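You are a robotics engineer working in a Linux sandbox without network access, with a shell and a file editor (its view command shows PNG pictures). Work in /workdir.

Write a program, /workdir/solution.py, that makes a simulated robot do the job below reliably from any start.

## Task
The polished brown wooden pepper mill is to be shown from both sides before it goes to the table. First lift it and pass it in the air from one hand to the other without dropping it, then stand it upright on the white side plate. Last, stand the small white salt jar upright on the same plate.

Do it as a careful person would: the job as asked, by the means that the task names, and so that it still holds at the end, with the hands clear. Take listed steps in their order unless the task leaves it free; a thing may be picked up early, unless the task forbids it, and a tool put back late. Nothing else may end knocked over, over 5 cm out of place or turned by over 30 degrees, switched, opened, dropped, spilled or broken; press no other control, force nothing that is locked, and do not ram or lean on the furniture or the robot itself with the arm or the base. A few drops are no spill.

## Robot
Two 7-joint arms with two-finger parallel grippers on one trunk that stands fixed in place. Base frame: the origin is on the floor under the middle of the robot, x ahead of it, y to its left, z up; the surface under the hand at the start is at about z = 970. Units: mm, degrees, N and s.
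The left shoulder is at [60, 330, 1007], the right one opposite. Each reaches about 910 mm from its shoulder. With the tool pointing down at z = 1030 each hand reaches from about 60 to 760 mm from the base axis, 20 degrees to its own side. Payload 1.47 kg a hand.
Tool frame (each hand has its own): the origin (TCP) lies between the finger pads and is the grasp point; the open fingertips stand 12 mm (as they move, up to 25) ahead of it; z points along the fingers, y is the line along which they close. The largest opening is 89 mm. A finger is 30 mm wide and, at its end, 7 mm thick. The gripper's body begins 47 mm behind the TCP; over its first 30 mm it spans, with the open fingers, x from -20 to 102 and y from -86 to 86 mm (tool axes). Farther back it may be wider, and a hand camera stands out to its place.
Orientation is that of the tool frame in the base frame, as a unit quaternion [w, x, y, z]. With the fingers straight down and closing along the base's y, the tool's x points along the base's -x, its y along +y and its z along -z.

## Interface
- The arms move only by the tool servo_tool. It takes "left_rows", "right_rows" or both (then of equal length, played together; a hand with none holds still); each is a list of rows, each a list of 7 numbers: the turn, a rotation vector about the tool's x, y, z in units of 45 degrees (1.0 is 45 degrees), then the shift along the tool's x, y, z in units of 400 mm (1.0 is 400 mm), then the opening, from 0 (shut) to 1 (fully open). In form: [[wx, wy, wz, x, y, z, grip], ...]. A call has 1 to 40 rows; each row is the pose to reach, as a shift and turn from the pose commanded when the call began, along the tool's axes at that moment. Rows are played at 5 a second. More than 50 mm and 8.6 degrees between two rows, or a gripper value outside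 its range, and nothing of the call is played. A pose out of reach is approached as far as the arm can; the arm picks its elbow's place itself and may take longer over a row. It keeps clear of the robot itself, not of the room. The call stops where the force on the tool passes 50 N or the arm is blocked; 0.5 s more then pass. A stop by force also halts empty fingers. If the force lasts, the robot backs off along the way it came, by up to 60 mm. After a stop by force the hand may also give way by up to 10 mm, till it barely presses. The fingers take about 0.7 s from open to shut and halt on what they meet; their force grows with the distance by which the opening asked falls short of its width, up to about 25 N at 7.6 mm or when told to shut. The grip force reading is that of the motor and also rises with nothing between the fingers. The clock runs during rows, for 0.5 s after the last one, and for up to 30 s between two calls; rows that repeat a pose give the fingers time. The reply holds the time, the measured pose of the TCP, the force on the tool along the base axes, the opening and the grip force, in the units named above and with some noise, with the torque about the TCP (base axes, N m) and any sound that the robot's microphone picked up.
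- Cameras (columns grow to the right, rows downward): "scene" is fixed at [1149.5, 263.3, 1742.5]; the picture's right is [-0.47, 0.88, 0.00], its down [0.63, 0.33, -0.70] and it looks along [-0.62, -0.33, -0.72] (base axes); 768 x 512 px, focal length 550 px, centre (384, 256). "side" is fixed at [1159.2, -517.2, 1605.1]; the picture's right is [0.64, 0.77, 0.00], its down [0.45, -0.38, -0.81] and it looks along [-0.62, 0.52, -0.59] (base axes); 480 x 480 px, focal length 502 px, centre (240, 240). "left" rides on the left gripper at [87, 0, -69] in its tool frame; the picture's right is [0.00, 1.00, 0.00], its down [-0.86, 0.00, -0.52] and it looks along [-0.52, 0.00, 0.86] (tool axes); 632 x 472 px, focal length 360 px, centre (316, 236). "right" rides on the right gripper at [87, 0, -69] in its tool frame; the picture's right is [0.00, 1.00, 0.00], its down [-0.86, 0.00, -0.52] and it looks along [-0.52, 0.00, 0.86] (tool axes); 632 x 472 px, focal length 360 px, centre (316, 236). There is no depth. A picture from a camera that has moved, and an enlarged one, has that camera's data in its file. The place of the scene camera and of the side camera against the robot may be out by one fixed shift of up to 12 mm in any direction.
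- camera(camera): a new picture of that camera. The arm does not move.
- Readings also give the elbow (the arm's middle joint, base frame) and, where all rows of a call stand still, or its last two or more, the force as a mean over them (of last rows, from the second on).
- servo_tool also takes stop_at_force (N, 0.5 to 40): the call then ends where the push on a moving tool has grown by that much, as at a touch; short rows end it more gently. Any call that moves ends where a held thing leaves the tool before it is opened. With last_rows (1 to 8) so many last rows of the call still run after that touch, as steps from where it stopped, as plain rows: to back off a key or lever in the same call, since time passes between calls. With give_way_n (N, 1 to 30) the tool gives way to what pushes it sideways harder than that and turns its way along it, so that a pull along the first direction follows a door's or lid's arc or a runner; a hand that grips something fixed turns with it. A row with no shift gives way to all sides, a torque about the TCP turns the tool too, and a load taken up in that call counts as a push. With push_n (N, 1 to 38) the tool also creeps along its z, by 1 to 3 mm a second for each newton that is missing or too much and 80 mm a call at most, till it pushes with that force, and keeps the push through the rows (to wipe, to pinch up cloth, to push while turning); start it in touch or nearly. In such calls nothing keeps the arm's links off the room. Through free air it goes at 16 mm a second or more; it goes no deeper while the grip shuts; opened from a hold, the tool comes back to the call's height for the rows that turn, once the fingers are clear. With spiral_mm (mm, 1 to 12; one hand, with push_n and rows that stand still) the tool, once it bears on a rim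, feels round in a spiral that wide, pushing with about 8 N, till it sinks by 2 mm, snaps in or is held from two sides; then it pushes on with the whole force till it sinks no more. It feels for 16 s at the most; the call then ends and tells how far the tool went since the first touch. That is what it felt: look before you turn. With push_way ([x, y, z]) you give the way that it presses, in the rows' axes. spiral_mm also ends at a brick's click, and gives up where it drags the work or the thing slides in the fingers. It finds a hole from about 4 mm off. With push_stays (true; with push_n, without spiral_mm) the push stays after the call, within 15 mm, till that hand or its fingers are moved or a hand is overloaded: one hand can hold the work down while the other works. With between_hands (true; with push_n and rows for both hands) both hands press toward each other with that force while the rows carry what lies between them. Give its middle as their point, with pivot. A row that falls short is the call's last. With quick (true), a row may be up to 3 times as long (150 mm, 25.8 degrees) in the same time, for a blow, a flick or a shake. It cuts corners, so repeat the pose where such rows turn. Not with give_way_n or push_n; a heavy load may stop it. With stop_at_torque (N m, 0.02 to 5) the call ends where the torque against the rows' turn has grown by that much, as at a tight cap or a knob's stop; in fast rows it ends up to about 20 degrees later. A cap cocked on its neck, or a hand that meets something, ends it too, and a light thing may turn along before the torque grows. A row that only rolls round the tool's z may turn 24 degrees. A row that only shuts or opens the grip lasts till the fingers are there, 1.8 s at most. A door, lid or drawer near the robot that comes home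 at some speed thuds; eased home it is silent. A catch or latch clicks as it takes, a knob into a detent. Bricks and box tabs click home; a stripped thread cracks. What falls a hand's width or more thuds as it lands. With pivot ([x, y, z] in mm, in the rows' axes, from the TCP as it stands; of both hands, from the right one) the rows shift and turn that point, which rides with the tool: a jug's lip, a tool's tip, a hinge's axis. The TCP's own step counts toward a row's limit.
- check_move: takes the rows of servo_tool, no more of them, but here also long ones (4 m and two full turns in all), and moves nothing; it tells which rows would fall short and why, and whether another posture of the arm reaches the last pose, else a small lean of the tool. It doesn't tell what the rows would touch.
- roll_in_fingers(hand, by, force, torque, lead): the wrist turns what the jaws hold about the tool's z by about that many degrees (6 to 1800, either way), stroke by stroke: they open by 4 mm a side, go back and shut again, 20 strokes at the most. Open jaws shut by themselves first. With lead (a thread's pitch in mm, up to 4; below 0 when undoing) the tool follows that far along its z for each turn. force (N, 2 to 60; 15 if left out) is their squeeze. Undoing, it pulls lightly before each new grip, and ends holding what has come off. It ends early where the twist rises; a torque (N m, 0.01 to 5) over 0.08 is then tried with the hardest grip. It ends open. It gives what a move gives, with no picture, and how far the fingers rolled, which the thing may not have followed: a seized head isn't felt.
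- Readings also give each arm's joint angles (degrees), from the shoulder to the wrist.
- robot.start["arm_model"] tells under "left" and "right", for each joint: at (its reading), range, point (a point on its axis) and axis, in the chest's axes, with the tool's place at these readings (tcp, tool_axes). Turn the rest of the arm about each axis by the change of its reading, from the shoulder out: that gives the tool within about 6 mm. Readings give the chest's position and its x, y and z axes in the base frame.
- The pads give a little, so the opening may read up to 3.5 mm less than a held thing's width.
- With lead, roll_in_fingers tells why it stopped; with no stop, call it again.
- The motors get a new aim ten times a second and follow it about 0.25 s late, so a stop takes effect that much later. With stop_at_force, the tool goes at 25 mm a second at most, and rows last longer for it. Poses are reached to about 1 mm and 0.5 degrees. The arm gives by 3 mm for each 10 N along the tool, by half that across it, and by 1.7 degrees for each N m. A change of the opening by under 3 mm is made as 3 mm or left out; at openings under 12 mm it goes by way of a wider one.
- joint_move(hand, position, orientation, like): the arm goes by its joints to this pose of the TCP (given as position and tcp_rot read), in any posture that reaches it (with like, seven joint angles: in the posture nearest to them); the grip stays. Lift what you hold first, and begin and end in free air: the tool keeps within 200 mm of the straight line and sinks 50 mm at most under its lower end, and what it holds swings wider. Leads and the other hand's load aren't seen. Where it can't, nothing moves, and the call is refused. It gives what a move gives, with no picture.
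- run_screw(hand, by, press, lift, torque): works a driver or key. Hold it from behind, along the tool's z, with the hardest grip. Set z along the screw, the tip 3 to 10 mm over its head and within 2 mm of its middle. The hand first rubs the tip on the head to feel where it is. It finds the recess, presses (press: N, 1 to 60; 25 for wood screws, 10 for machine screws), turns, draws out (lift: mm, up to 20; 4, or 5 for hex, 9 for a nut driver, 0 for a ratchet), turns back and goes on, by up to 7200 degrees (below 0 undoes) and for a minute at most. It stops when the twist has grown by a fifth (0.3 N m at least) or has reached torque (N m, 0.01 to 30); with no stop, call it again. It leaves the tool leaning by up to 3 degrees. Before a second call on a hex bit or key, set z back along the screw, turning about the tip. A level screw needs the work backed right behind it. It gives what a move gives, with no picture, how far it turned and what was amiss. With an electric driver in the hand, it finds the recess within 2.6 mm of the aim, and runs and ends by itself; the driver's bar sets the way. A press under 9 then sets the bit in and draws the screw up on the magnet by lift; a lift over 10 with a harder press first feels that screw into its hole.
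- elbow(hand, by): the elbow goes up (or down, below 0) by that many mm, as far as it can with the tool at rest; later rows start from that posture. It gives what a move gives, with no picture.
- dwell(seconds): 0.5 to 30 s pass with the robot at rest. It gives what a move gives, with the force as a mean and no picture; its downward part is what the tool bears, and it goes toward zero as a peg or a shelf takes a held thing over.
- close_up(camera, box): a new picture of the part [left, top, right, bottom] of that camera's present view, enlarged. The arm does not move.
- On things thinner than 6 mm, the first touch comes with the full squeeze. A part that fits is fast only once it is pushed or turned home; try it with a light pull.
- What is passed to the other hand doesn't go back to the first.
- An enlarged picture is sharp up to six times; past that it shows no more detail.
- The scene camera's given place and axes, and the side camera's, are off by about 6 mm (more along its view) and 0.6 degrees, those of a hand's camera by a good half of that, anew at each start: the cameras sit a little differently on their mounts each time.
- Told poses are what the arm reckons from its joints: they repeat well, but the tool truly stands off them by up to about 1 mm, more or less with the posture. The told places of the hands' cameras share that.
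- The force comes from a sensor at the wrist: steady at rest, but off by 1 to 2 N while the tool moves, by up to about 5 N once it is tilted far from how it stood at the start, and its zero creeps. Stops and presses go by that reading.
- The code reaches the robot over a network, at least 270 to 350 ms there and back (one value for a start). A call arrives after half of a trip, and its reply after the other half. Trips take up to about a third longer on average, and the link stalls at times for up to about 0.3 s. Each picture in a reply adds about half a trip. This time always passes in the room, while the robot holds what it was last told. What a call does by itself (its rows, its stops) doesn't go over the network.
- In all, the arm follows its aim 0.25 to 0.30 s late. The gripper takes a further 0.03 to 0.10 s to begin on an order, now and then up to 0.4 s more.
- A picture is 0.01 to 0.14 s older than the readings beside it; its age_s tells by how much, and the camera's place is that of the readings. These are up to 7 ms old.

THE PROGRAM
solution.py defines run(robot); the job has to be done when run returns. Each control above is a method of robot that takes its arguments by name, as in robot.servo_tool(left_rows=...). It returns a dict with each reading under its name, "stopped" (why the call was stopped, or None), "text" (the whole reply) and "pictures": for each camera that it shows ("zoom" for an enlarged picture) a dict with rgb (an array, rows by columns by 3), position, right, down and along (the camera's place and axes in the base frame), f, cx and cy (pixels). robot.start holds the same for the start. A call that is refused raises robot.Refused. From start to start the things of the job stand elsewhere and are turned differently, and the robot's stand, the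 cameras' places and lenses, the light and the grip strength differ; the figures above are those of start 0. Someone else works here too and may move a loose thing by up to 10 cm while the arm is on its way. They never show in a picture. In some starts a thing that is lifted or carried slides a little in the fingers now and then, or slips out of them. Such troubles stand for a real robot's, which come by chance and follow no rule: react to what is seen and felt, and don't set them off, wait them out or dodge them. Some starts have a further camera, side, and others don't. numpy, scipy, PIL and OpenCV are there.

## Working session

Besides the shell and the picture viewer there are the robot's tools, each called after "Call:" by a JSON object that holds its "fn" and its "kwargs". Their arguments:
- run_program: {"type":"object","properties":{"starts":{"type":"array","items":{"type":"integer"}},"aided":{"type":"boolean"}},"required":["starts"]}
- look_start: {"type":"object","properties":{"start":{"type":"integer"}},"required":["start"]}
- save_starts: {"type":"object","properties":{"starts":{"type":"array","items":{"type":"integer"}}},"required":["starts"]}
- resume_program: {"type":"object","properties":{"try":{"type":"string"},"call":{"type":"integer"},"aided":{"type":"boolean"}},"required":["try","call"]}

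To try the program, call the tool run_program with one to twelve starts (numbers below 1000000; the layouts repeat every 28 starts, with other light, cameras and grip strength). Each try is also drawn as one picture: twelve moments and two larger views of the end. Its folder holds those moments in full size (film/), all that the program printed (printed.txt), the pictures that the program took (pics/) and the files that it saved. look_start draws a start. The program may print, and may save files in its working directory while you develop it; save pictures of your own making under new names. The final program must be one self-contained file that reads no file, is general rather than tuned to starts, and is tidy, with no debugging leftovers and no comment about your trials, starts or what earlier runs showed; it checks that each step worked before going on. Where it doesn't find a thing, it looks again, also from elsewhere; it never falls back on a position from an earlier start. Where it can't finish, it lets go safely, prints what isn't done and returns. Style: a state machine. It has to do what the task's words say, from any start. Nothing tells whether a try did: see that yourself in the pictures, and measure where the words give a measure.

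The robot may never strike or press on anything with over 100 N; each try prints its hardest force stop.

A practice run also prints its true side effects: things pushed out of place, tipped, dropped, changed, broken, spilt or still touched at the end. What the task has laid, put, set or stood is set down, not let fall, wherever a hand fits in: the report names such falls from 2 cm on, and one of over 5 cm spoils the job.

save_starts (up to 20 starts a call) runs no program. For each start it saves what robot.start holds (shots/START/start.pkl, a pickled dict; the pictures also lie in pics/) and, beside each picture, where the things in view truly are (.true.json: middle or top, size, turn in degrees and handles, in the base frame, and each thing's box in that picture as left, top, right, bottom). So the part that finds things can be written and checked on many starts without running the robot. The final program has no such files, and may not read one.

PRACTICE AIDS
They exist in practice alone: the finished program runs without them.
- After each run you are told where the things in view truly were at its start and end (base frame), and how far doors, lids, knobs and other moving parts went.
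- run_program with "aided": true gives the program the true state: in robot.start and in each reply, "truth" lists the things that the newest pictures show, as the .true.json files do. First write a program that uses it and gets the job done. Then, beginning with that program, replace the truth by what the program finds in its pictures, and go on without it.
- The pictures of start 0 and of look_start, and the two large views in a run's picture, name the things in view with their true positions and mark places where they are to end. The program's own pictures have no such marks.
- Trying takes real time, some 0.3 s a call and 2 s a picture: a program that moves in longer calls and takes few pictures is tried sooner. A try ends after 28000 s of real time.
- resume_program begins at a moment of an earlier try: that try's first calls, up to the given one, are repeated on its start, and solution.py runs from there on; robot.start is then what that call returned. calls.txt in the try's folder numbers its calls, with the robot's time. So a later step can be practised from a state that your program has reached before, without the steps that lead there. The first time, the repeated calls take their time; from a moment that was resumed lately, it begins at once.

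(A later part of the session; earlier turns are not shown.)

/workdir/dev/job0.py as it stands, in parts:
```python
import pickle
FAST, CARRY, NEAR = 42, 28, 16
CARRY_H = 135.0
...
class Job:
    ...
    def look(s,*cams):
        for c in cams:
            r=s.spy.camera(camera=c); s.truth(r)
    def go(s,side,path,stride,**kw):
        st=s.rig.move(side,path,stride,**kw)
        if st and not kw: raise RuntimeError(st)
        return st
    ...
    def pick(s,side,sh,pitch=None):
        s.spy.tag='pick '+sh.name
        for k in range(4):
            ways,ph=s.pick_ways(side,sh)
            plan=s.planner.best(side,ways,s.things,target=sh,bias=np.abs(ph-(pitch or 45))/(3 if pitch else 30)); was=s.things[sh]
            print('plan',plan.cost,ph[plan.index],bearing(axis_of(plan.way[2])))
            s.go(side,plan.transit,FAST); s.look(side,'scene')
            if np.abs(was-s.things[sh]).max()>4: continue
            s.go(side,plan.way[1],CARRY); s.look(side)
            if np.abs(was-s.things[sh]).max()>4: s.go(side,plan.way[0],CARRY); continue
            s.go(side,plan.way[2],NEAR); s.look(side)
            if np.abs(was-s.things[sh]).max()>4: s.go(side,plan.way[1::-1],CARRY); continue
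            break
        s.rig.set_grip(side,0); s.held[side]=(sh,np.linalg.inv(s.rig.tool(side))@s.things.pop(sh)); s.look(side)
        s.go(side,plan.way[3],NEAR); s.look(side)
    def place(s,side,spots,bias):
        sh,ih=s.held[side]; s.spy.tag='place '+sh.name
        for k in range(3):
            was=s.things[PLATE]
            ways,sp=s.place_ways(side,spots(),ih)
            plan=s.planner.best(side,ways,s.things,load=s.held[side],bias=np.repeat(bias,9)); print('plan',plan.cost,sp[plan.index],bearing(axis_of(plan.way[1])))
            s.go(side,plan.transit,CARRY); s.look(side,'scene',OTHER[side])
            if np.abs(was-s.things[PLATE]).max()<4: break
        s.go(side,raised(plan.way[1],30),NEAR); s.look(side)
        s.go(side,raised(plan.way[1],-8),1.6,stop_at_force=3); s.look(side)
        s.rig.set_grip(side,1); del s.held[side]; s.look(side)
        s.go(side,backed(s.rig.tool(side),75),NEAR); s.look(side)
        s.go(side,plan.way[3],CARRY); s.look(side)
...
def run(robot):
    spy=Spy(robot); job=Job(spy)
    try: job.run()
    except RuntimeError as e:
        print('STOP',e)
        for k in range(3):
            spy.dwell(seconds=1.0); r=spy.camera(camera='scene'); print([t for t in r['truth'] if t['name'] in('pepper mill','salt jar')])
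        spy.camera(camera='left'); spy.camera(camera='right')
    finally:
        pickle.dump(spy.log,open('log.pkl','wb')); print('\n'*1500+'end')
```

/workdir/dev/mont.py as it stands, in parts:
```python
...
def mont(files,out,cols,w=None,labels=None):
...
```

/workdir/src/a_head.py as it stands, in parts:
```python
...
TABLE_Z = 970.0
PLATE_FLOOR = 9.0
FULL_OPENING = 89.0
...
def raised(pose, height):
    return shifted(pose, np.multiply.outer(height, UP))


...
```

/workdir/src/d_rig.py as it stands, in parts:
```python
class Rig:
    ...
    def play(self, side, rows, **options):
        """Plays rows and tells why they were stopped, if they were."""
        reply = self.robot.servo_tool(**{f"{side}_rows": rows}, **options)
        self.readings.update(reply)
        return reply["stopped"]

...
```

```bash
cd /workdir; grep -v '^$' runs/006_start0/printed.txt | sed -e "s/'name': //; s/'size': \[[^]]*\], //; s/servo_tool //; s/ stop=None \[\]//; s/'foot_top_z'://; s/pepper //" | cut -c1-230
```

```text
{('left', 35): np.float64(inf), ('left', 45): np.float64(inf), ('left', 60): np.float64(inf), ('right', 35): np.float64(2.224834651963488), ('right', 45): np.float64(3.1897855377092372), ('right', 60): np.float64(inf)}
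{'left': np.float64(1.339361830605006), 'right': np.float64(inf)} left right
#2 rest left t=6.2 p=[340.0, 329.9, 1370.0] q=[-6, -58, -11, 121, 35, 68, -45] F=[-1.4, 2.4, -0.4] M=[-0.16, -0.16, -0.2] w=88.9 g=0.0
#3 rest right t=12.0 p=[339.5, -329.8, 1370.0] q=[0, -59, -12, 122, 30, 65, -41] F=[-0.2, 0.6, 0.4] M=[-0.05, 0.05, -0.09] w=88.9 g=0.0
plan 1.0323632747775662 45.0 -85.17415086917785
#7 pick mill left t=16.8 p=[434.5, 70.3, 1224.9] q=[21, -19, -4, 108, 42, 76, -74] F=[-0.9, 1.3, -1.2] M=[-0.26, -0.13, 0.08] w=88.9 g=0.1
#10 pick mill left t=19.7 p=[434.7, 70.6, 1174.2] q=[21, -20, -4, 117, 43, 70, -79] F=[-0.9, 1.2, -1.0] M=[-0.22, -0.12, 0.08] w=88.9 g=0.1
#12 pick mill left t=22.9 p=[440.6, 11.0, 1113.4] q=[24, -15, 2, 122, 47, 57, -80] F=[-1.1, 0.9, -1.3] M=[-0.21, -0.15, 0.1] w=88.9 g=0.1
#14 pick mill left t=25.4 p=[440.4, 12.0, 1113.7] q=[24, -16, 2, 122, 47, 56, -80] F=[-0.8, 0.8, -1.3] M=[-0.22, -0.13, 0.05] w=47.2 g=24.8
   held {'mill', 'centre': [440.0, 9.0, 1060.0], 'yaw': -51.0, 'tilt': 0,  [970.0, 1150.0]} expected [[440.0, 9.0, 1060.0]]
#16 pick mill left t=29.2 p=[441.1, 10.6, 1249.3] q=[23, -13, 0, 99, 41, 73, -67] F=[-0.8, 1.0, -3.5] M=[-0.25, -0.12, 0.06] w=47.2 g=24.7
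   held {'mill', 'centre': [440.0, 8.0, 1196.0], 'yaw': -52.0, 'tilt': 1,  [1105.0, 1286.0]} expected [[440.0, 8.0, 1196.0]]
plan 1.5134363550029533 [ 583.21666667   16.36666667 1105.        ] -75.0 180.0
#18 present left t=33.0 p=[582.8, 19.6, 1248.5] q=[20, 8, -2, 77, 39, 71, -62] F=[-1.0, 1.2, -3.0] M=[-0.23, -0.16, 0.07] w=47.2 g=25.4
   held {'mill', 'centre': [583.0, 17.0, 1195.0], 'yaw': -42.0, 'tilt': 0,  [1105.0, 1285.0]} expected [[583.0, 17.0, 1195.0]]
   held {'mill', 'centre': [583.0, 17.0, 1195.0], 'yaw': -42.0, 'tilt': 0,  [1105.0, 1286.0]} expected [[583.0, 17.0, 1195.0]]
plan 3.5479050165081905 180.0
#21 take right t=37.9 p=[605.4, -68.6, 1214.2] q=[13, 30, -19, 63, 80, 107, -98] F=[0.2, 0.8, 0.7] M=[-0.12, -0.01, 0.04] w=88.9 g=0.1
   held {'mill', 'centre': [583.0, 17.0, 1195.0], 'yaw': -42.0, 'tilt': 0,  [1105.0, 1285.0]} expected [[583.0, 16.0, 1195.0]]
#23 take right t=41.0 p=[584.1, 14.2, 1182.8] q=[22, 26, -16, 74, 78, 95, -101] F=[0.5, 0.3, 0.1] M=[-0.01, 0.02, 0.07] w=88.9 g=0.0
   held {'mill', 'centre': [583.0, 17.0, 1195.0], 'yaw': -42.0, 'tilt': 0,  [1105.0, 1285.0]} expected [[583.0, 16.0, 1195.0]]
   held {'mill', 'centre': [583.0, 17.0, 1195.0], 'yaw': -42.0, 'tilt': 0,  [1105.0, 1285.0]} expected [[583.0, 16.0, 1195.0]]
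#26 take right t=44.2 p=[584.1, 13.9, 1182.9] q=[22, 26, -16, 74, 78, 95, -101] F=[0.4, -0.4, 0.2] M=[0.03, -0.03, 0.24] w=50.0 g=25.2
#27 take dwell left t=45.7 p=[582.8, 19.4, 1248.5] q=[20, 8, -2, 77, 39, 71, -62] F=[-0.5, 1.5, -2.6] M=[-0.2, -0.16, 0.03] w=47.2 g=25.3
#27 take dwell right t=45.7 p=[584.1, 13.9, 1182.9] q=[22, 26, -16, 74, 78, 95, -101] F=[0.0, 0.4, 0.1] M=[-0.02, 0.02, 0.1] w=50.0 g=24.4
#28 take left t=47.6 p=[582.8, 19.2, 1248.3] q=[20, 8, -2, 76, 38, 71, -62] F=[-0.9, 1.3, -0.9] M=[-0.22, -0.15, 0.06] w=88.9 g=0.0
#29 take dwell left t=49.0 p=[582.8, 19.1, 1248.3] q=[20, 8, -2, 76, 38, 71, -62] F=[-1.0, 1.2, -0.8] M=[-0.2, -0.15, 0.07] w=88.9 g=0.1
#29 take dwell right t=49.0 p=[584.2, 14.0, 1182.5] q=[22, 26, -16, 74, 78, 95, -101] F=[0.1, 0.2, 0.0] M=[0.0, 0.01, 0.01] w=50.0 g=24.8
#30 take left t=51.5 p=[566.3, 81.0, 1312.4] q=[14, 8, -4, 66, 40, 85, -61] F=[-0.6, 1.0, -1.2] M=[-0.22, -0.12, 0.02] w=88.9 g=0.1
   held {'mill', 'centre': [584.0, 17.0, 1195.0], 'yaw': -42.0, 'tilt': 0,  [1105.0, 1285.0]} expected [[583.0, 17.0, 1194.0]]
   held {'mill', 'centre': [584.0, 17.0, 1195.0], 'yaw': -42.0, 'tilt': 0,  [1105.0, 1285.0]} expected [[583.0, 17.0, 1194.0]]
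#33 take left t=55.9 p=[341.0, 330.8, 1369.1] q=[-6, -58, -11, 121, 35, 68, -45] F=[-1.4, 1.8, -0.1] M=[-0.11, -0.14, -0.12] w=88.9 g=0.0
plan 2.3307594623717662 [ 873.69901239 -108.27474862  979.        ] 15.23891972709327
#34 place mill right t=59.9 p=[871.8, -107.3, 1184.8] q=[39, 48, -40, 56, 66, 15, -39] F=[0.2, 0.3, -2.3] M=[0.03, -0.04, -0.03] w=50.0 g=24.4
   held {'mill', 'centre': [875.0, -107.0, 1196.0], 'yaw': -131.0, 'tilt': 0,  [1106.0, 1287.0]} expected [[875.0, -106.0, 1197.0]]
   held {'mill', 'centre': [875.0, -107.0, 1196.0], 'yaw': -131.0, 'tilt': 0,  [1106.0, 1287.0]} expected [[875.0, -106.0, 1197.0]]
   held {'mill', 'centre': [875.0, -107.0, 1196.0], 'yaw': -131.0, 'tilt': 0,  [1106.0, 1287.0]} expected [[875.0, -106.0, 1197.0]]
#38 place mill right t=64.3 p=[870.6, -110.3, 1086.8] q=[35, 49, -26, 61, 86, 4, -67] F=[-0.1, 0.7, -1.8] M=[-0.01, 0.02, -0.12] w=50.0 g=24.1
   held {'mill', 'centre': [873.0, -110.0, 1099.0], 'yaw': -132.0, 'tilt': 0,  [1009.0, 1189.0]} expected [[873.0, -109.0, 1099.0]]
#40 place mill right t=70.7 p=[871.2, -110.1, 1053.8] q=[32, 51, -20, 59, 96, 1, -80] F=[0.1, 0.3, -0.4] M=[0.03, -0.02, -0.07] w=50.0 g=24.8 stop=stopped in row 25 (right hand): the force on the tool changed by as much as was ask
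   held {'mill', 'centre': [874.0, -109.0, 1066.0], 'yaw': -132.0, 'tilt': 0,  [976.0, 1156.0]} expected [[874.0, -109.0, 1066.0]]
#42 place mill right t=73.2 p=[871.2, -110.1, 1053.8] q=[32, 51, -20, 59, 96, 1, -80] F=[0.1, 0.4, 0.1] M=[-0.01, 0.03, -0.06] w=88.9 g=0.1
#44 place mill right t=76.2 p=[802.1, -128.1, 1076.7] q=[40, 34, -27, 78, 127, 3, -112] F=[-0.5, 0.5, 0.0] M=[-0.01, 0.0, -0.1] w=88.9 g=0.1
#46 place mill right t=79.0 p=[801.7, -128.8, 1200.3] q=[43, 28, -30, 81, 64, 4, -50] F=[0.2, 0.4, -0.2] M=[0.01, 0.0, -0.06] w=88.9 g=0.0
plan 2.059667826077694 35.0 37.860179815535865
#49 pick salt jar right t=83.6 p=[645.8, 125.5, 1184.5] q=[73, 25, -44, 82, 34, 26, -21] F=[-0.1, 0.3, -0.1] M=[0.01, 0.0, -0.04] w=88.9 g=0.1
#52 pick salt jar right t=86.9 p=[645.5, 125.0, 1075.2] q=[68, 27, -33, 94, 48, 11, -35] F=[0.1, 0.3, 0.1] M=[-0.01, 0.03, -0.03] w=88.9 g=0.0
#54 pick salt jar right t=90.0 p=[700.3, 168.8, 1027.0] q=[59, 44, -27, 74, 50, 14, -34] F=[-0.3, 0.2, -0.3] M=[0.02, -0.04, -0.05] w=88.9 g=0.0
#56 pick salt jar right t=92.5 p=[700.2, 168.6, 1026.9] q=[59, 44, -27, 74, 50, 14, -34] F=[-0.3, 0.7, 0.2] M=[-0.05, 0.01, -0.08] w=46.5 g=25.1
   held {'salt jar', 'centre': [702.0, 170.0, 1013.0], 'yaw': 52.0, 'tilt': 0,  [970.0, 1056.0]} expected [[703.0, 170.0, 1015.0]]
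#58 pick salt jar right t=96.2 p=[700.2, 167.8, 1160.9] q=[61, 42, -39, 60, 41, 32, -20] F=[-0.3, 0.4, -1.9] M=[-0.01, -0.02, -0.07] w=46.5 g=25.0
   held {'salt jar', 'centre': [703.0, 170.0, 1148.0], 'yaw': 52.0, 'tilt': 1,  [1104.0, 1191.0]} expected [[703.0, 169.0, 1149.0]]
plan 4.860816100138583 [ 802.10472749 -126.97381813  979.        ] 15.238919727093263
#60 place salt jar right t=101.3 p=[799.2, -127.1, 1161.6] q=[48, 32, -44, 77, 42, 27, -24] F=[-0.4, 0.4, -1.5] M=[-0.04, 0.02, -0.08] w=46.5 g=24.4
   held {'salt jar', 'centre': [802.0, -126.0, 1148.0], 'yaw': 30.0, 'tilt': 0,  [1104.0, 1191.0]} expected [[802.0, -127.0, 1149.0]]
   held {'salt jar', 'centre': [802.0, -126.0, 1148.0], 'yaw': 30.0, 'tilt': 0,  [1105.0, 1191.0]} expected [[802.0, -127.0, 1149.0]]
   held {'salt jar', 'centre': [802.0, -126.0, 1148.0], 'yaw': 30.0, 'tilt': 0,  [1105.0, 1191.0]} expected [[802.0, -127.0, 1149.0]]
#64 place salt jar right t=105.6 p=[799.0, -126.2, 1065.0] q=[45, 34, -35, 87, 53, 14, -37] F=[-0.2, 0.2, -1.8] M=[0.0, 0.01, -0.03] w=46.5 g=25.3
   held {'salt jar', 'centre': [802.0, -126.0, 1052.0], 'yaw': 30.0, 'tilt': 0,  [1009.0, 1095.0]} expected [[802.0, -126.0, 1053.0]]
#66 place salt jar right t=112.4 p=[799.2, -127.2, 1033.0] q=[42, 35, -29, 88, 57, 9, -42] F=[-0.1, 0.1, 0.6] M=[-0.01, 0.01, -0.02] w=46.5 g=24.7 stop=stopped in row 25 (right hand): the force on the tool changed by as much as wa
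   held {'salt jar', 'centre': [802.0, -126.0, 1019.0], 'yaw': 30.0, 'tilt': 0,  [976.0, 1062.0]} expected [[802.0, -127.0, 1021.0]]
#68 place salt jar right t=115.0 p=[799.1, -127.3, 1032.7] q=[42, 35, -30, 88, 56, 10, -41] F=[0.0, 0.3, -0.3] M=[0.0, -0.02, -0.05] w=88.9 g=0.1
#70 place salt jar right t=117.9 p=[740.0, -143.3, 1076.2] q=[52, 20, -37, 103, 48, 8, -37] F=[-0.3, 0.2, -0.2] M=[0.01, -0.03, -0.04] w=88.9 g=0.0
#72 place salt jar right t=120.8 p=[739.8, -144.1, 1199.4] q=[64, 18, -55, 91, 31, 25, -19] F=[-0.2, 0.2, 0.1] M=[0.0, 0.01, -0.04] w=88.9 g=0.1
#74 place salt jar right t=125.3 p=[340.9, -330.2, 1370.0] q=[30, -66, -18, 123, -1, 58, -18] F=[0.4, 0.6, -0.6] M=[0.03, -0.03, -0.05] w=88.9 g=0.0
end
```

View /workdir/runs/006_start0/film.png

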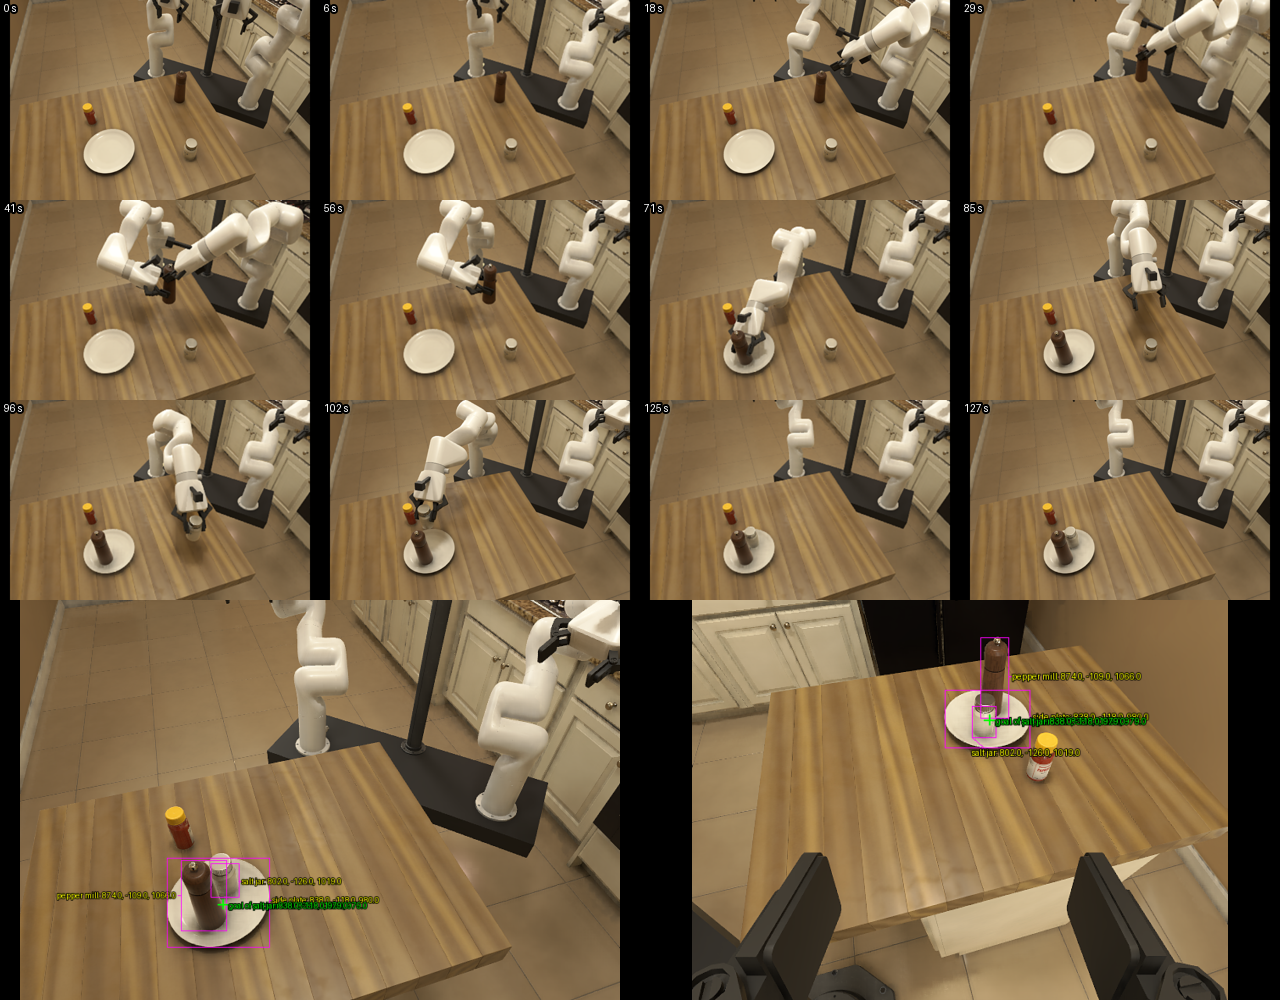

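```bash
cd /workdir; sed -i 's/^PLATE_FLOOR = 9.0/PLATE_FLOOR = 6.0/' src/a_head.py
python3 - <<'E'
s=open('dev/job0.py').read()
s=s.replace("import pickle\n","import pickle,builtins\n_LOG=[]\ndef print(*a): _LOG.append(' '.join(str(x) for x in a))\n")
s=s.replace("print('\\n'*1500+'end')","open('dbg.txt','w').write('\\n'.join(_LOG)); builtins.print([l[:150] for l in _LOG if 'STOP' in l or 'MOVED' in l])")
s=s.replace("except RuntimeError as e:","except Exception as e:")
s=s.replace("s.go(side,raised(plan.way[1],30),NEAR); s.look(side)","s.go(side,raised(plan.way[1],30),NEAR)")
s=s.replace("del s.held[side]; s.look(side)","del s.held[side]")
s=s.replace("s.things.pop(sh)); s.look(side)","s.things.pop(sh))")
open('dev/job0.py','w').write(s)
E
cat src/a_head.py src/c_arm.py src/b_shapes.py src/d_rig.py src/e_plan.py dev/job0.py > solution.py
```

```text
(no output)
```

Call:
{"fn": "run_program", "kwargs": {"starts": [1,2,3,4,5,6,7,8,9,10,11,12], "aided": true}}

```text
start 1: the program ran to its end; ended at 128 s after 72 calls; force stops 0; side effects: none; picture: runs/007_start1/film.png
truly, at the start (base frame, mm): pepper mill middle [255.0, -74.0, 1060.0], turned 133.0 degrees; side plate middle [534.0, 80.0, 980.0], turned 126.0 degrees; salt jar middle [368.0, -115.0, 1013.0], turned -124.0 degrees; lid middle [368.0, -115.0, 1051.0], turned -124.0 degrees; lid middle [554.0, -323.0, 1064.0], turned -45.0 degrees; spice jar middle [554.0, -323.0, 1020.0], turned -45.0 degrees
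truly, at the end (base frame, mm): pepper mill middle [567.0, 64.0, 1066.0], turned 178.0 degrees; side plate middle [534.0, 80.0, 980.0], turned 126.0 degrees; salt jar middle [500.0, 97.0, 1019.0], turned -66.0 degrees; lid middle [554.0, -323.0, 1064.0], turned -45.0 degrees; spice jar middle [554.0, -323.0, 1020.0], turned -45.0 degrees; lid middle [500.0, 97.0, 1058.0], turned -66.0 degrees
truly, parts that move: island drawer slides from 0 (shut) to 410 (open) mm: 0 at the start, 0 to 0 on the way, 0 at the end
[]

start 2: the program ran to its end; ended at 121 s after 72 calls; force stops 0; side effects: none; picture: runs/007_start2/film.png
truly, at the start (base frame, mm): pepper mill middle [506.0, -314.0, 1060.0], turned -108.0 degrees; side plate middle [645.0, 78.0, 980.0], turned 139.0 degrees; salt jar middle [437.0, -27.0, 1013.0], turned 7.0 degrees; lid middle [437.0, -27.0, 1051.0], turned 7.0 degrees
truly, at the end (base frame, mm): pepper mill middle [675.0, 99.0, 1066.0], turned -28.0 degrees; side plate middle [645.0, 78.0, 980.0], turned 139.0 degrees; salt jar middle [614.0, 58.0, 1019.0], turned -41.0 degrees
[]

start 3: the program ran to its end; ended at 120 s after 71 calls; force stops 0; side effects: none; picture: runs/007_start3/film.png
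truly, at the start (base frame, mm): pepper mill middle [377.0, 170.0, 1060.0], turned 67.0 degrees; side plate middle [803.0, 40.0, 980.0], turned 4.0 degrees; salt jar middle [404.0, 4.0, 1013.0], turned -148.0 degrees; lid middle [404.0, 4.0, 1051.0], turned -148.0 degrees; lid middle [658.0, -148.0, 1064.0], turned -45.0 degrees; spice jar middle [658.0, -148.0, 1020.0], turned -45.0 degrees
truly, at the end (base frame, mm): pepper mill middle [840.0, 30.0, 1066.0], turned 123.0 degrees; side plate middle [803.0, 40.0, 980.0], turned 4.0 degrees; salt jar middle [768.0, 50.0, 1019.0], turned -81.0 degrees
[]

start 4: the program ran to its end; ended at 121 s after 72 calls; force stops 0; side effects: none; picture: runs/007_start4/film.png
truly, at the start (base frame, mm): pepper mill middle [283.0, 68.0, 1060.0], turned 170.0 degrees; side plate middle [632.0, 67.0, 980.0], turned 59.0 degrees; salt jar middle [473.0, 272.0, 1013.0], turned -164.0 degrees; lid middle [506.0, -110.0, 1064.0], turned -45.0 degrees; spice jar middle [506.0, -110.0, 1020.0], turned -45.0 degrees; lid middle [473.0, 272.0, 1051.0], turned -164.0 degrees
truly, at the end (base frame, mm): pepper mill middle [662.0, 88.0, 1066.0], turned 160.0 degrees; side plate middle [632.0, 67.0, 980.0], turned 59.0 degrees; salt jar middle [602.0, 47.0, 1019.0], turned 161.0 degrees; lid middle [506.0, -110.0, 1064.0], turned -45.0 degrees
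[]

start 5: the program ran to its end; ended at 124 s after 72 calls; force stops 0; side effects: none; picture: runs/007_start5/film.png
truly, at the start (base frame, mm): pepper mill middle [341.0, -89.0, 1060.0], turned 47.0 degrees; side plate middle [620.0, 205.0, 980.0], turned 101.0 degrees; salt jar middle [379.0, 14.0, 1013.0], turned 127.0 degrees; lid middle [379.0, 14.0, 1051.0], turned 127.0 degrees; lid middle [556.0, -89.0, 1064.0], turned -45.0 degrees; spice jar middle [556.0, -89.0, 1020.0], turned -45.0 degrees
truly, at the end (base frame, mm): pepper mill middle [647.0, 229.0, 1066.0], turned 113.0 degrees; side plate middle [620.0, 205.0, 980.0], turned 101.0 degrees; salt jar middle [594.0, 180.0, 1019.0], turned 79.0 degrees; lid middle [594.0, 180.0, 1058.0], turned 79.0 degrees; lid middle [556.0, -89.0, 1064.0], turned -45.0 degrees
truly, parts that move: island drawer slides from 0 (shut) to 410 (open) mm: 0 at the start, 0 to 0 on the way, 0 at the end
[]

start 6: the program ran to its end; ended at 116 s after 71 calls; force stops 0; side effects: none; picture: runs/007_start6/film.png
truly, at the start (base frame, mm): pepper mill middle [455.0, -146.0, 1060.0], turned -122.0 degrees; side plate middle [728.0, 210.0, 980.0], turned -45.0 degrees; salt jar middle [474.0, 241.0, 1013.0], turned 60.0 degrees; lid middle [559.0, -92.0, 1064.0], turned -45.0 degrees; spice jar middle [559.0, -92.0, 1020.0], turned -45.0 degrees; lid middle [474.0, 241.0, 1051.0], turned 60.0 degrees
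truly, at the end (base frame, mm): pepper mill middle [765.0, 202.0, 1066.0], turned -67.0 degrees; side plate middle [728.0, 210.0, 980.0], turned -45.0 degrees; salt jar middle [692.0, 218.0, 1019.0], turned 107.0 degrees; lid middle [559.0, -92.0, 1064.0], turned -45.0 degrees
[]

start 7: the program ran to its end; ended at 122 s after 71 calls; force stops 0; side effects: none; picture: runs/007_start7/film.png
truly, at the start (base frame, mm): pepper mill middle [433.0, -243.0, 1060.0], turned 119.0 degrees; side plate middle [845.0, -98.0, 980.0], turned 81.0 degrees; salt jar middle [581.0, 175.0, 1013.0], turned -41.0 degrees; lid middle [581.0, 175.0, 1051.0], turned -41.0 degrees; lid middle [670.0, -274.0, 1064.0], turned -45.0 degrees; spice jar middle [670.0, -274.0, 1020.0], turned -45.0 degrees
truly, at the end (base frame, mm): pepper mill middle [881.0, -87.0, 1066.0], turned 28.0 degrees; side plate middle [845.0, -98.0, 980.0], turned 81.0 degrees; salt jar middle [809.0, -109.0, 1019.0], turned -99.0 degrees
[]

start 8: the program ran to its end; ended at 123 s after 71 calls; force stops 0; side effects: none; picture: runs/007_start8/film.png
truly, at the start (base frame, mm): pepper mill middle [429.0, 58.0, 1060.0], turned 15.0 degrees; side plate middle [750.0, -28.0, 980.0], turned 150.0 degrees; salt jar middle [356.0, -184.0, 1013.0], turned 116.0 degrees; lid middle [356.0, -184.0, 1051.0], turned 116.0 degrees; lid middle [641.0, -245.0, 1064.0], turned -45.0 degrees; spice jar middle [641.0, -245.0, 1020.0], turned -45.0 degrees
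truly, at the end (base frame, mm): pepper mill middle [784.0, -46.0, 1066.0], turned 91.0 degrees; side plate middle [750.0, -28.0, 980.0], turned 150.0 degrees; salt jar middle [718.0, -10.0, 1019.0], turned 179.0 degrees; lid middle [641.0, -245.0, 1064.0], turned -45.0 degrees
truly, parts that move: island drawer slides from 0 (shut) to 410 (open) mm: 0 at the start, 0 to 0 on the way, 0 at the end
[]

start 9: the program ran to its end; ended at 114 s after 71 calls; force stops 0; side effects: none; picture: runs/007_start9/film.png
truly, at the start (base frame, mm): pepper mill middle [458.0, -218.0, 1060.0], turned -17.0 degrees; side plate middle [617.0, -22.0, 980.0], turned -69.0 degrees; salt jar middle [314.0, -89.0, 1013.0], turned -146.0 degrees; lid middle [314.0, -89.0, 1051.0], turned -146.0 degrees; lid middle [567.0, -239.0, 1064.0], turned -45.0 degrees; spice jar middle [567.0, -239.0, 1020.0], turned -45.0 degrees
truly, at the end (base frame, mm): pepper mill middle [650.0, -42.0, 1066.0], turned 54.0 degrees; side plate middle [617.0, -22.0, 980.0], turned -69.0 degrees; salt jar middle [586.0, -2.0, 1019.0], turned -60.0 degrees; lid middle [567.0, -239.0, 1064.0], turned -45.0 degrees; spice jar middle [567.0, -239.0, 1020.0], turned -45.0 degrees
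[]

start 10: the program ran to its end; ended at 123 s after 71 calls; force stops 0; side effects: none; picture: runs/007_start10/film.png
truly, at the start (base frame, mm): pepper mill middle [436.0, 81.0, 1060.0], turned 164.0 degrees; side plate middle [653.0, 45.0, 980.0], turned 23.0 degrees; salt jar middle [506.0, -238.0, 1013.0], turned -1.0 degrees; lid middle [506.0, -238.0, 1051.0], turned -1.0 degrees; lid middle [650.0, -254.0, 1064.0], turned -45.0 degrees
truly, at the end (base frame, mm): pepper mill middle [686.0, 28.0, 1066.0], turned -180.0 degrees; side plate middle [653.0, 45.0, 980.0], turned 23.0 degrees; salt jar middle [620.0, 61.0, 1019.0], turned 41.0 degrees; lid middle [650.0, -254.0, 1064.0], turned -45.0 degrees
[]

start 11: the program ran to its end; ended at 122 s after 71 calls; force stops 0; side effects: none; picture: runs/007_start11/film.png
truly, at the start (base frame, mm): pepper mill middle [257.0, -8.0, 1060.0], turned -16.0 degrees; side plate middle [691.0, 148.0, 980.0], turned -48.0 degrees; salt jar middle [398.0, 112.0, 1013.0], turned -160.0 degrees; lid middle [398.0, 112.0, 1051.0], turned -160.0 degrees; lid middle [667.0, -139.0, 1064.0], turned -45.0 degrees; spice jar middle [667.0, -139.0, 1020.0], turned -45.0 degrees
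truly, at the end (base frame, mm): pepper mill middle [721.0, 172.0, 1066.0], turned -23.0 degrees; side plate middle [691.0, 148.0, 980.0], turned -48.0 degrees; salt jar middle [662.0, 125.0, 1019.0], turned 155.0 degrees
[]

start 12: the program ran to its end; ended at 121 s after 71 calls; force stops 0; side effects: none; picture: runs/007_start12/film.png
truly, at the start (base frame, mm): pepper mill middle [527.0, -149.0, 1060.0], turned -143.0 degrees; side plate middle [635.0, 304.0, 980.0], turned 56.0 degrees; salt jar middle [649.0, -130.0, 1013.0], turned 23.0 degrees
truly, at the end (base frame, mm): pepper mill middle [671.0, 303.0, 1066.0], turned -32.0 degrees; side plate middle [635.0, 304.0, 980.0], turned 56.0 degrees; salt jar middle [599.0, 304.0, 1019.0], turned 73.0 degrees; lid middle [599.0, 304.0, 1058.0], turned 73.0 degrees
[]
```

```bash
cd /workdir; cat > dev/slides.py <<'E'
import sys,re,glob,numpy as np
for d in sys.argv[1:]:
    mx=0;tl=0;ws=set();gs=[];plans=[]
    for l in open(d+'/dbg.txt'):
        m=re.search(r"held .*'centre': (\[.*?\]).*'tilt': (\d+).*expected \[(\[.*?\])",l)
        if m: mx=max(mx,np.linalg.norm(np.array(eval(m[1]))-eval(m[3]))); tl=max(tl,int(m[2]))
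        m=re.search(r"w=([\d.]+) g=([\d.]+)",l)
        if m and float(m[1])<88: ws.add(round(float(m[1])*2)/2); gs.append(float(m[2]))
        if l.startswith('plan'): plans.append(round(float(l.split()[1]),1))
    print(d,'max dev',round(mx,1),'tilt',tl,sorted(ws),'g',np.median(gs),plans)
E
python3 dev/slides.py runs/007_*; du -sh runs/007_start1; df -h . | tail -1
cat > dev/logs.py <<'E'
import pickle,cv2,numpy as np
def load(d):
    out=[]
    for name,kw,e,tag in pickle.load(open(d+'/log.pkl','rb')):
        for k,p in e.get('pictures',{}).items():
            if p['rgb'].ndim<3: p['rgb']=cv2.imdecode(p['rgb'],1)
        out.append((name,kw,e,tag))
    return out
E
python3 - <<'E'
import sys; sys.path.insert(0,'dev')
from logs import *; from mont import mont
L=load('runs/007_start5')
P=[(f'{i} {t} {k}',p['rgb'][...,::-1]) for i,(n,kw,e,t) in enumerate(L) if n=='camera' for k,p in e['pictures'].items() if k!='scene']
print(len(P)); mont([p for _,p in P],'view/a.png',6,320,[l for l,_ in P])
E
```

```text
runs/007_start1 max dev 2.2 tilt 0 [47.0, 50.0] g 27.8 [1.2, 1.9, 3.8, 1.6, 1.1, 4.3]
runs/007_start10 max dev 2.2 tilt 1 [47.0, 47.5, 50.0] g 27.7 [1.1, 1.3, 3.1, 1.5, 1.5, 4.3]
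runs/007_start11 max dev 2.2 tilt 0 [47.0, 47.5, 50.0] g 27.9 [1.1, 1.2, 3.2, 1.7, 1.4, 3.9]
runs/007_start12 max dev 2.4 tilt 1 [46.5, 47.0, 49.5] g 27.8 [0.9, 1.6, 4.0, 1.9, 1.7, 5.0]
runs/007_start2 max dev 2.2 tilt 0 [46.5, 47.5, 50.0] g 27.8 [0.9, 1.5, 3.4, 1.6, 1.1, 4.1]
runs/007_start3 max dev 4.1 tilt 1 [46.0, 47.5, 50.0] g 19.9 [1.5, 1.2, 3.8, 2.3, 1.7, 4.5]
runs/007_start4 max dev 2.4 tilt 1 [46.5, 47.5, 49.5] g 27.9 [1.1, 1.1, 3.8, 2.0, 1.4, 4.3]
runs/007_start5 max dev 2.2 tilt 1 [47.5, 50.0] g 27.9 [1.0, 1.4, 4.2, 2.0, 1.1, 4.4]
runs/007_start6 max dev 2.2 tilt 1 [47.0, 47.5, 49.5] g 27.9 [1.0, 1.4, 3.5, 2.0, 1.5, 4.0]
runs/007_start7 max dev 2.2 tilt 1 [47.0, 47.5, 49.5] g 27.8 [1.5, 1.7, 4.1, 3.2, 1.5, 4.7]
runs/007_start8 max dev 2.4 tilt 0 [46.5, 47.5, 49.0] g 27.9 [1.0, 1.4, 3.3, 1.9, 1.5, 4.1]
runs/007_start9 max dev 2.2 tilt 1 [47.0, 47.5, 49.5] g 28.0 [0.9, 1.5, 3.1, 1.4, 1.5, 3.9]
40M	runs/007_start1
/dev/vda        252G  2.2G   79G   3% /
27
```

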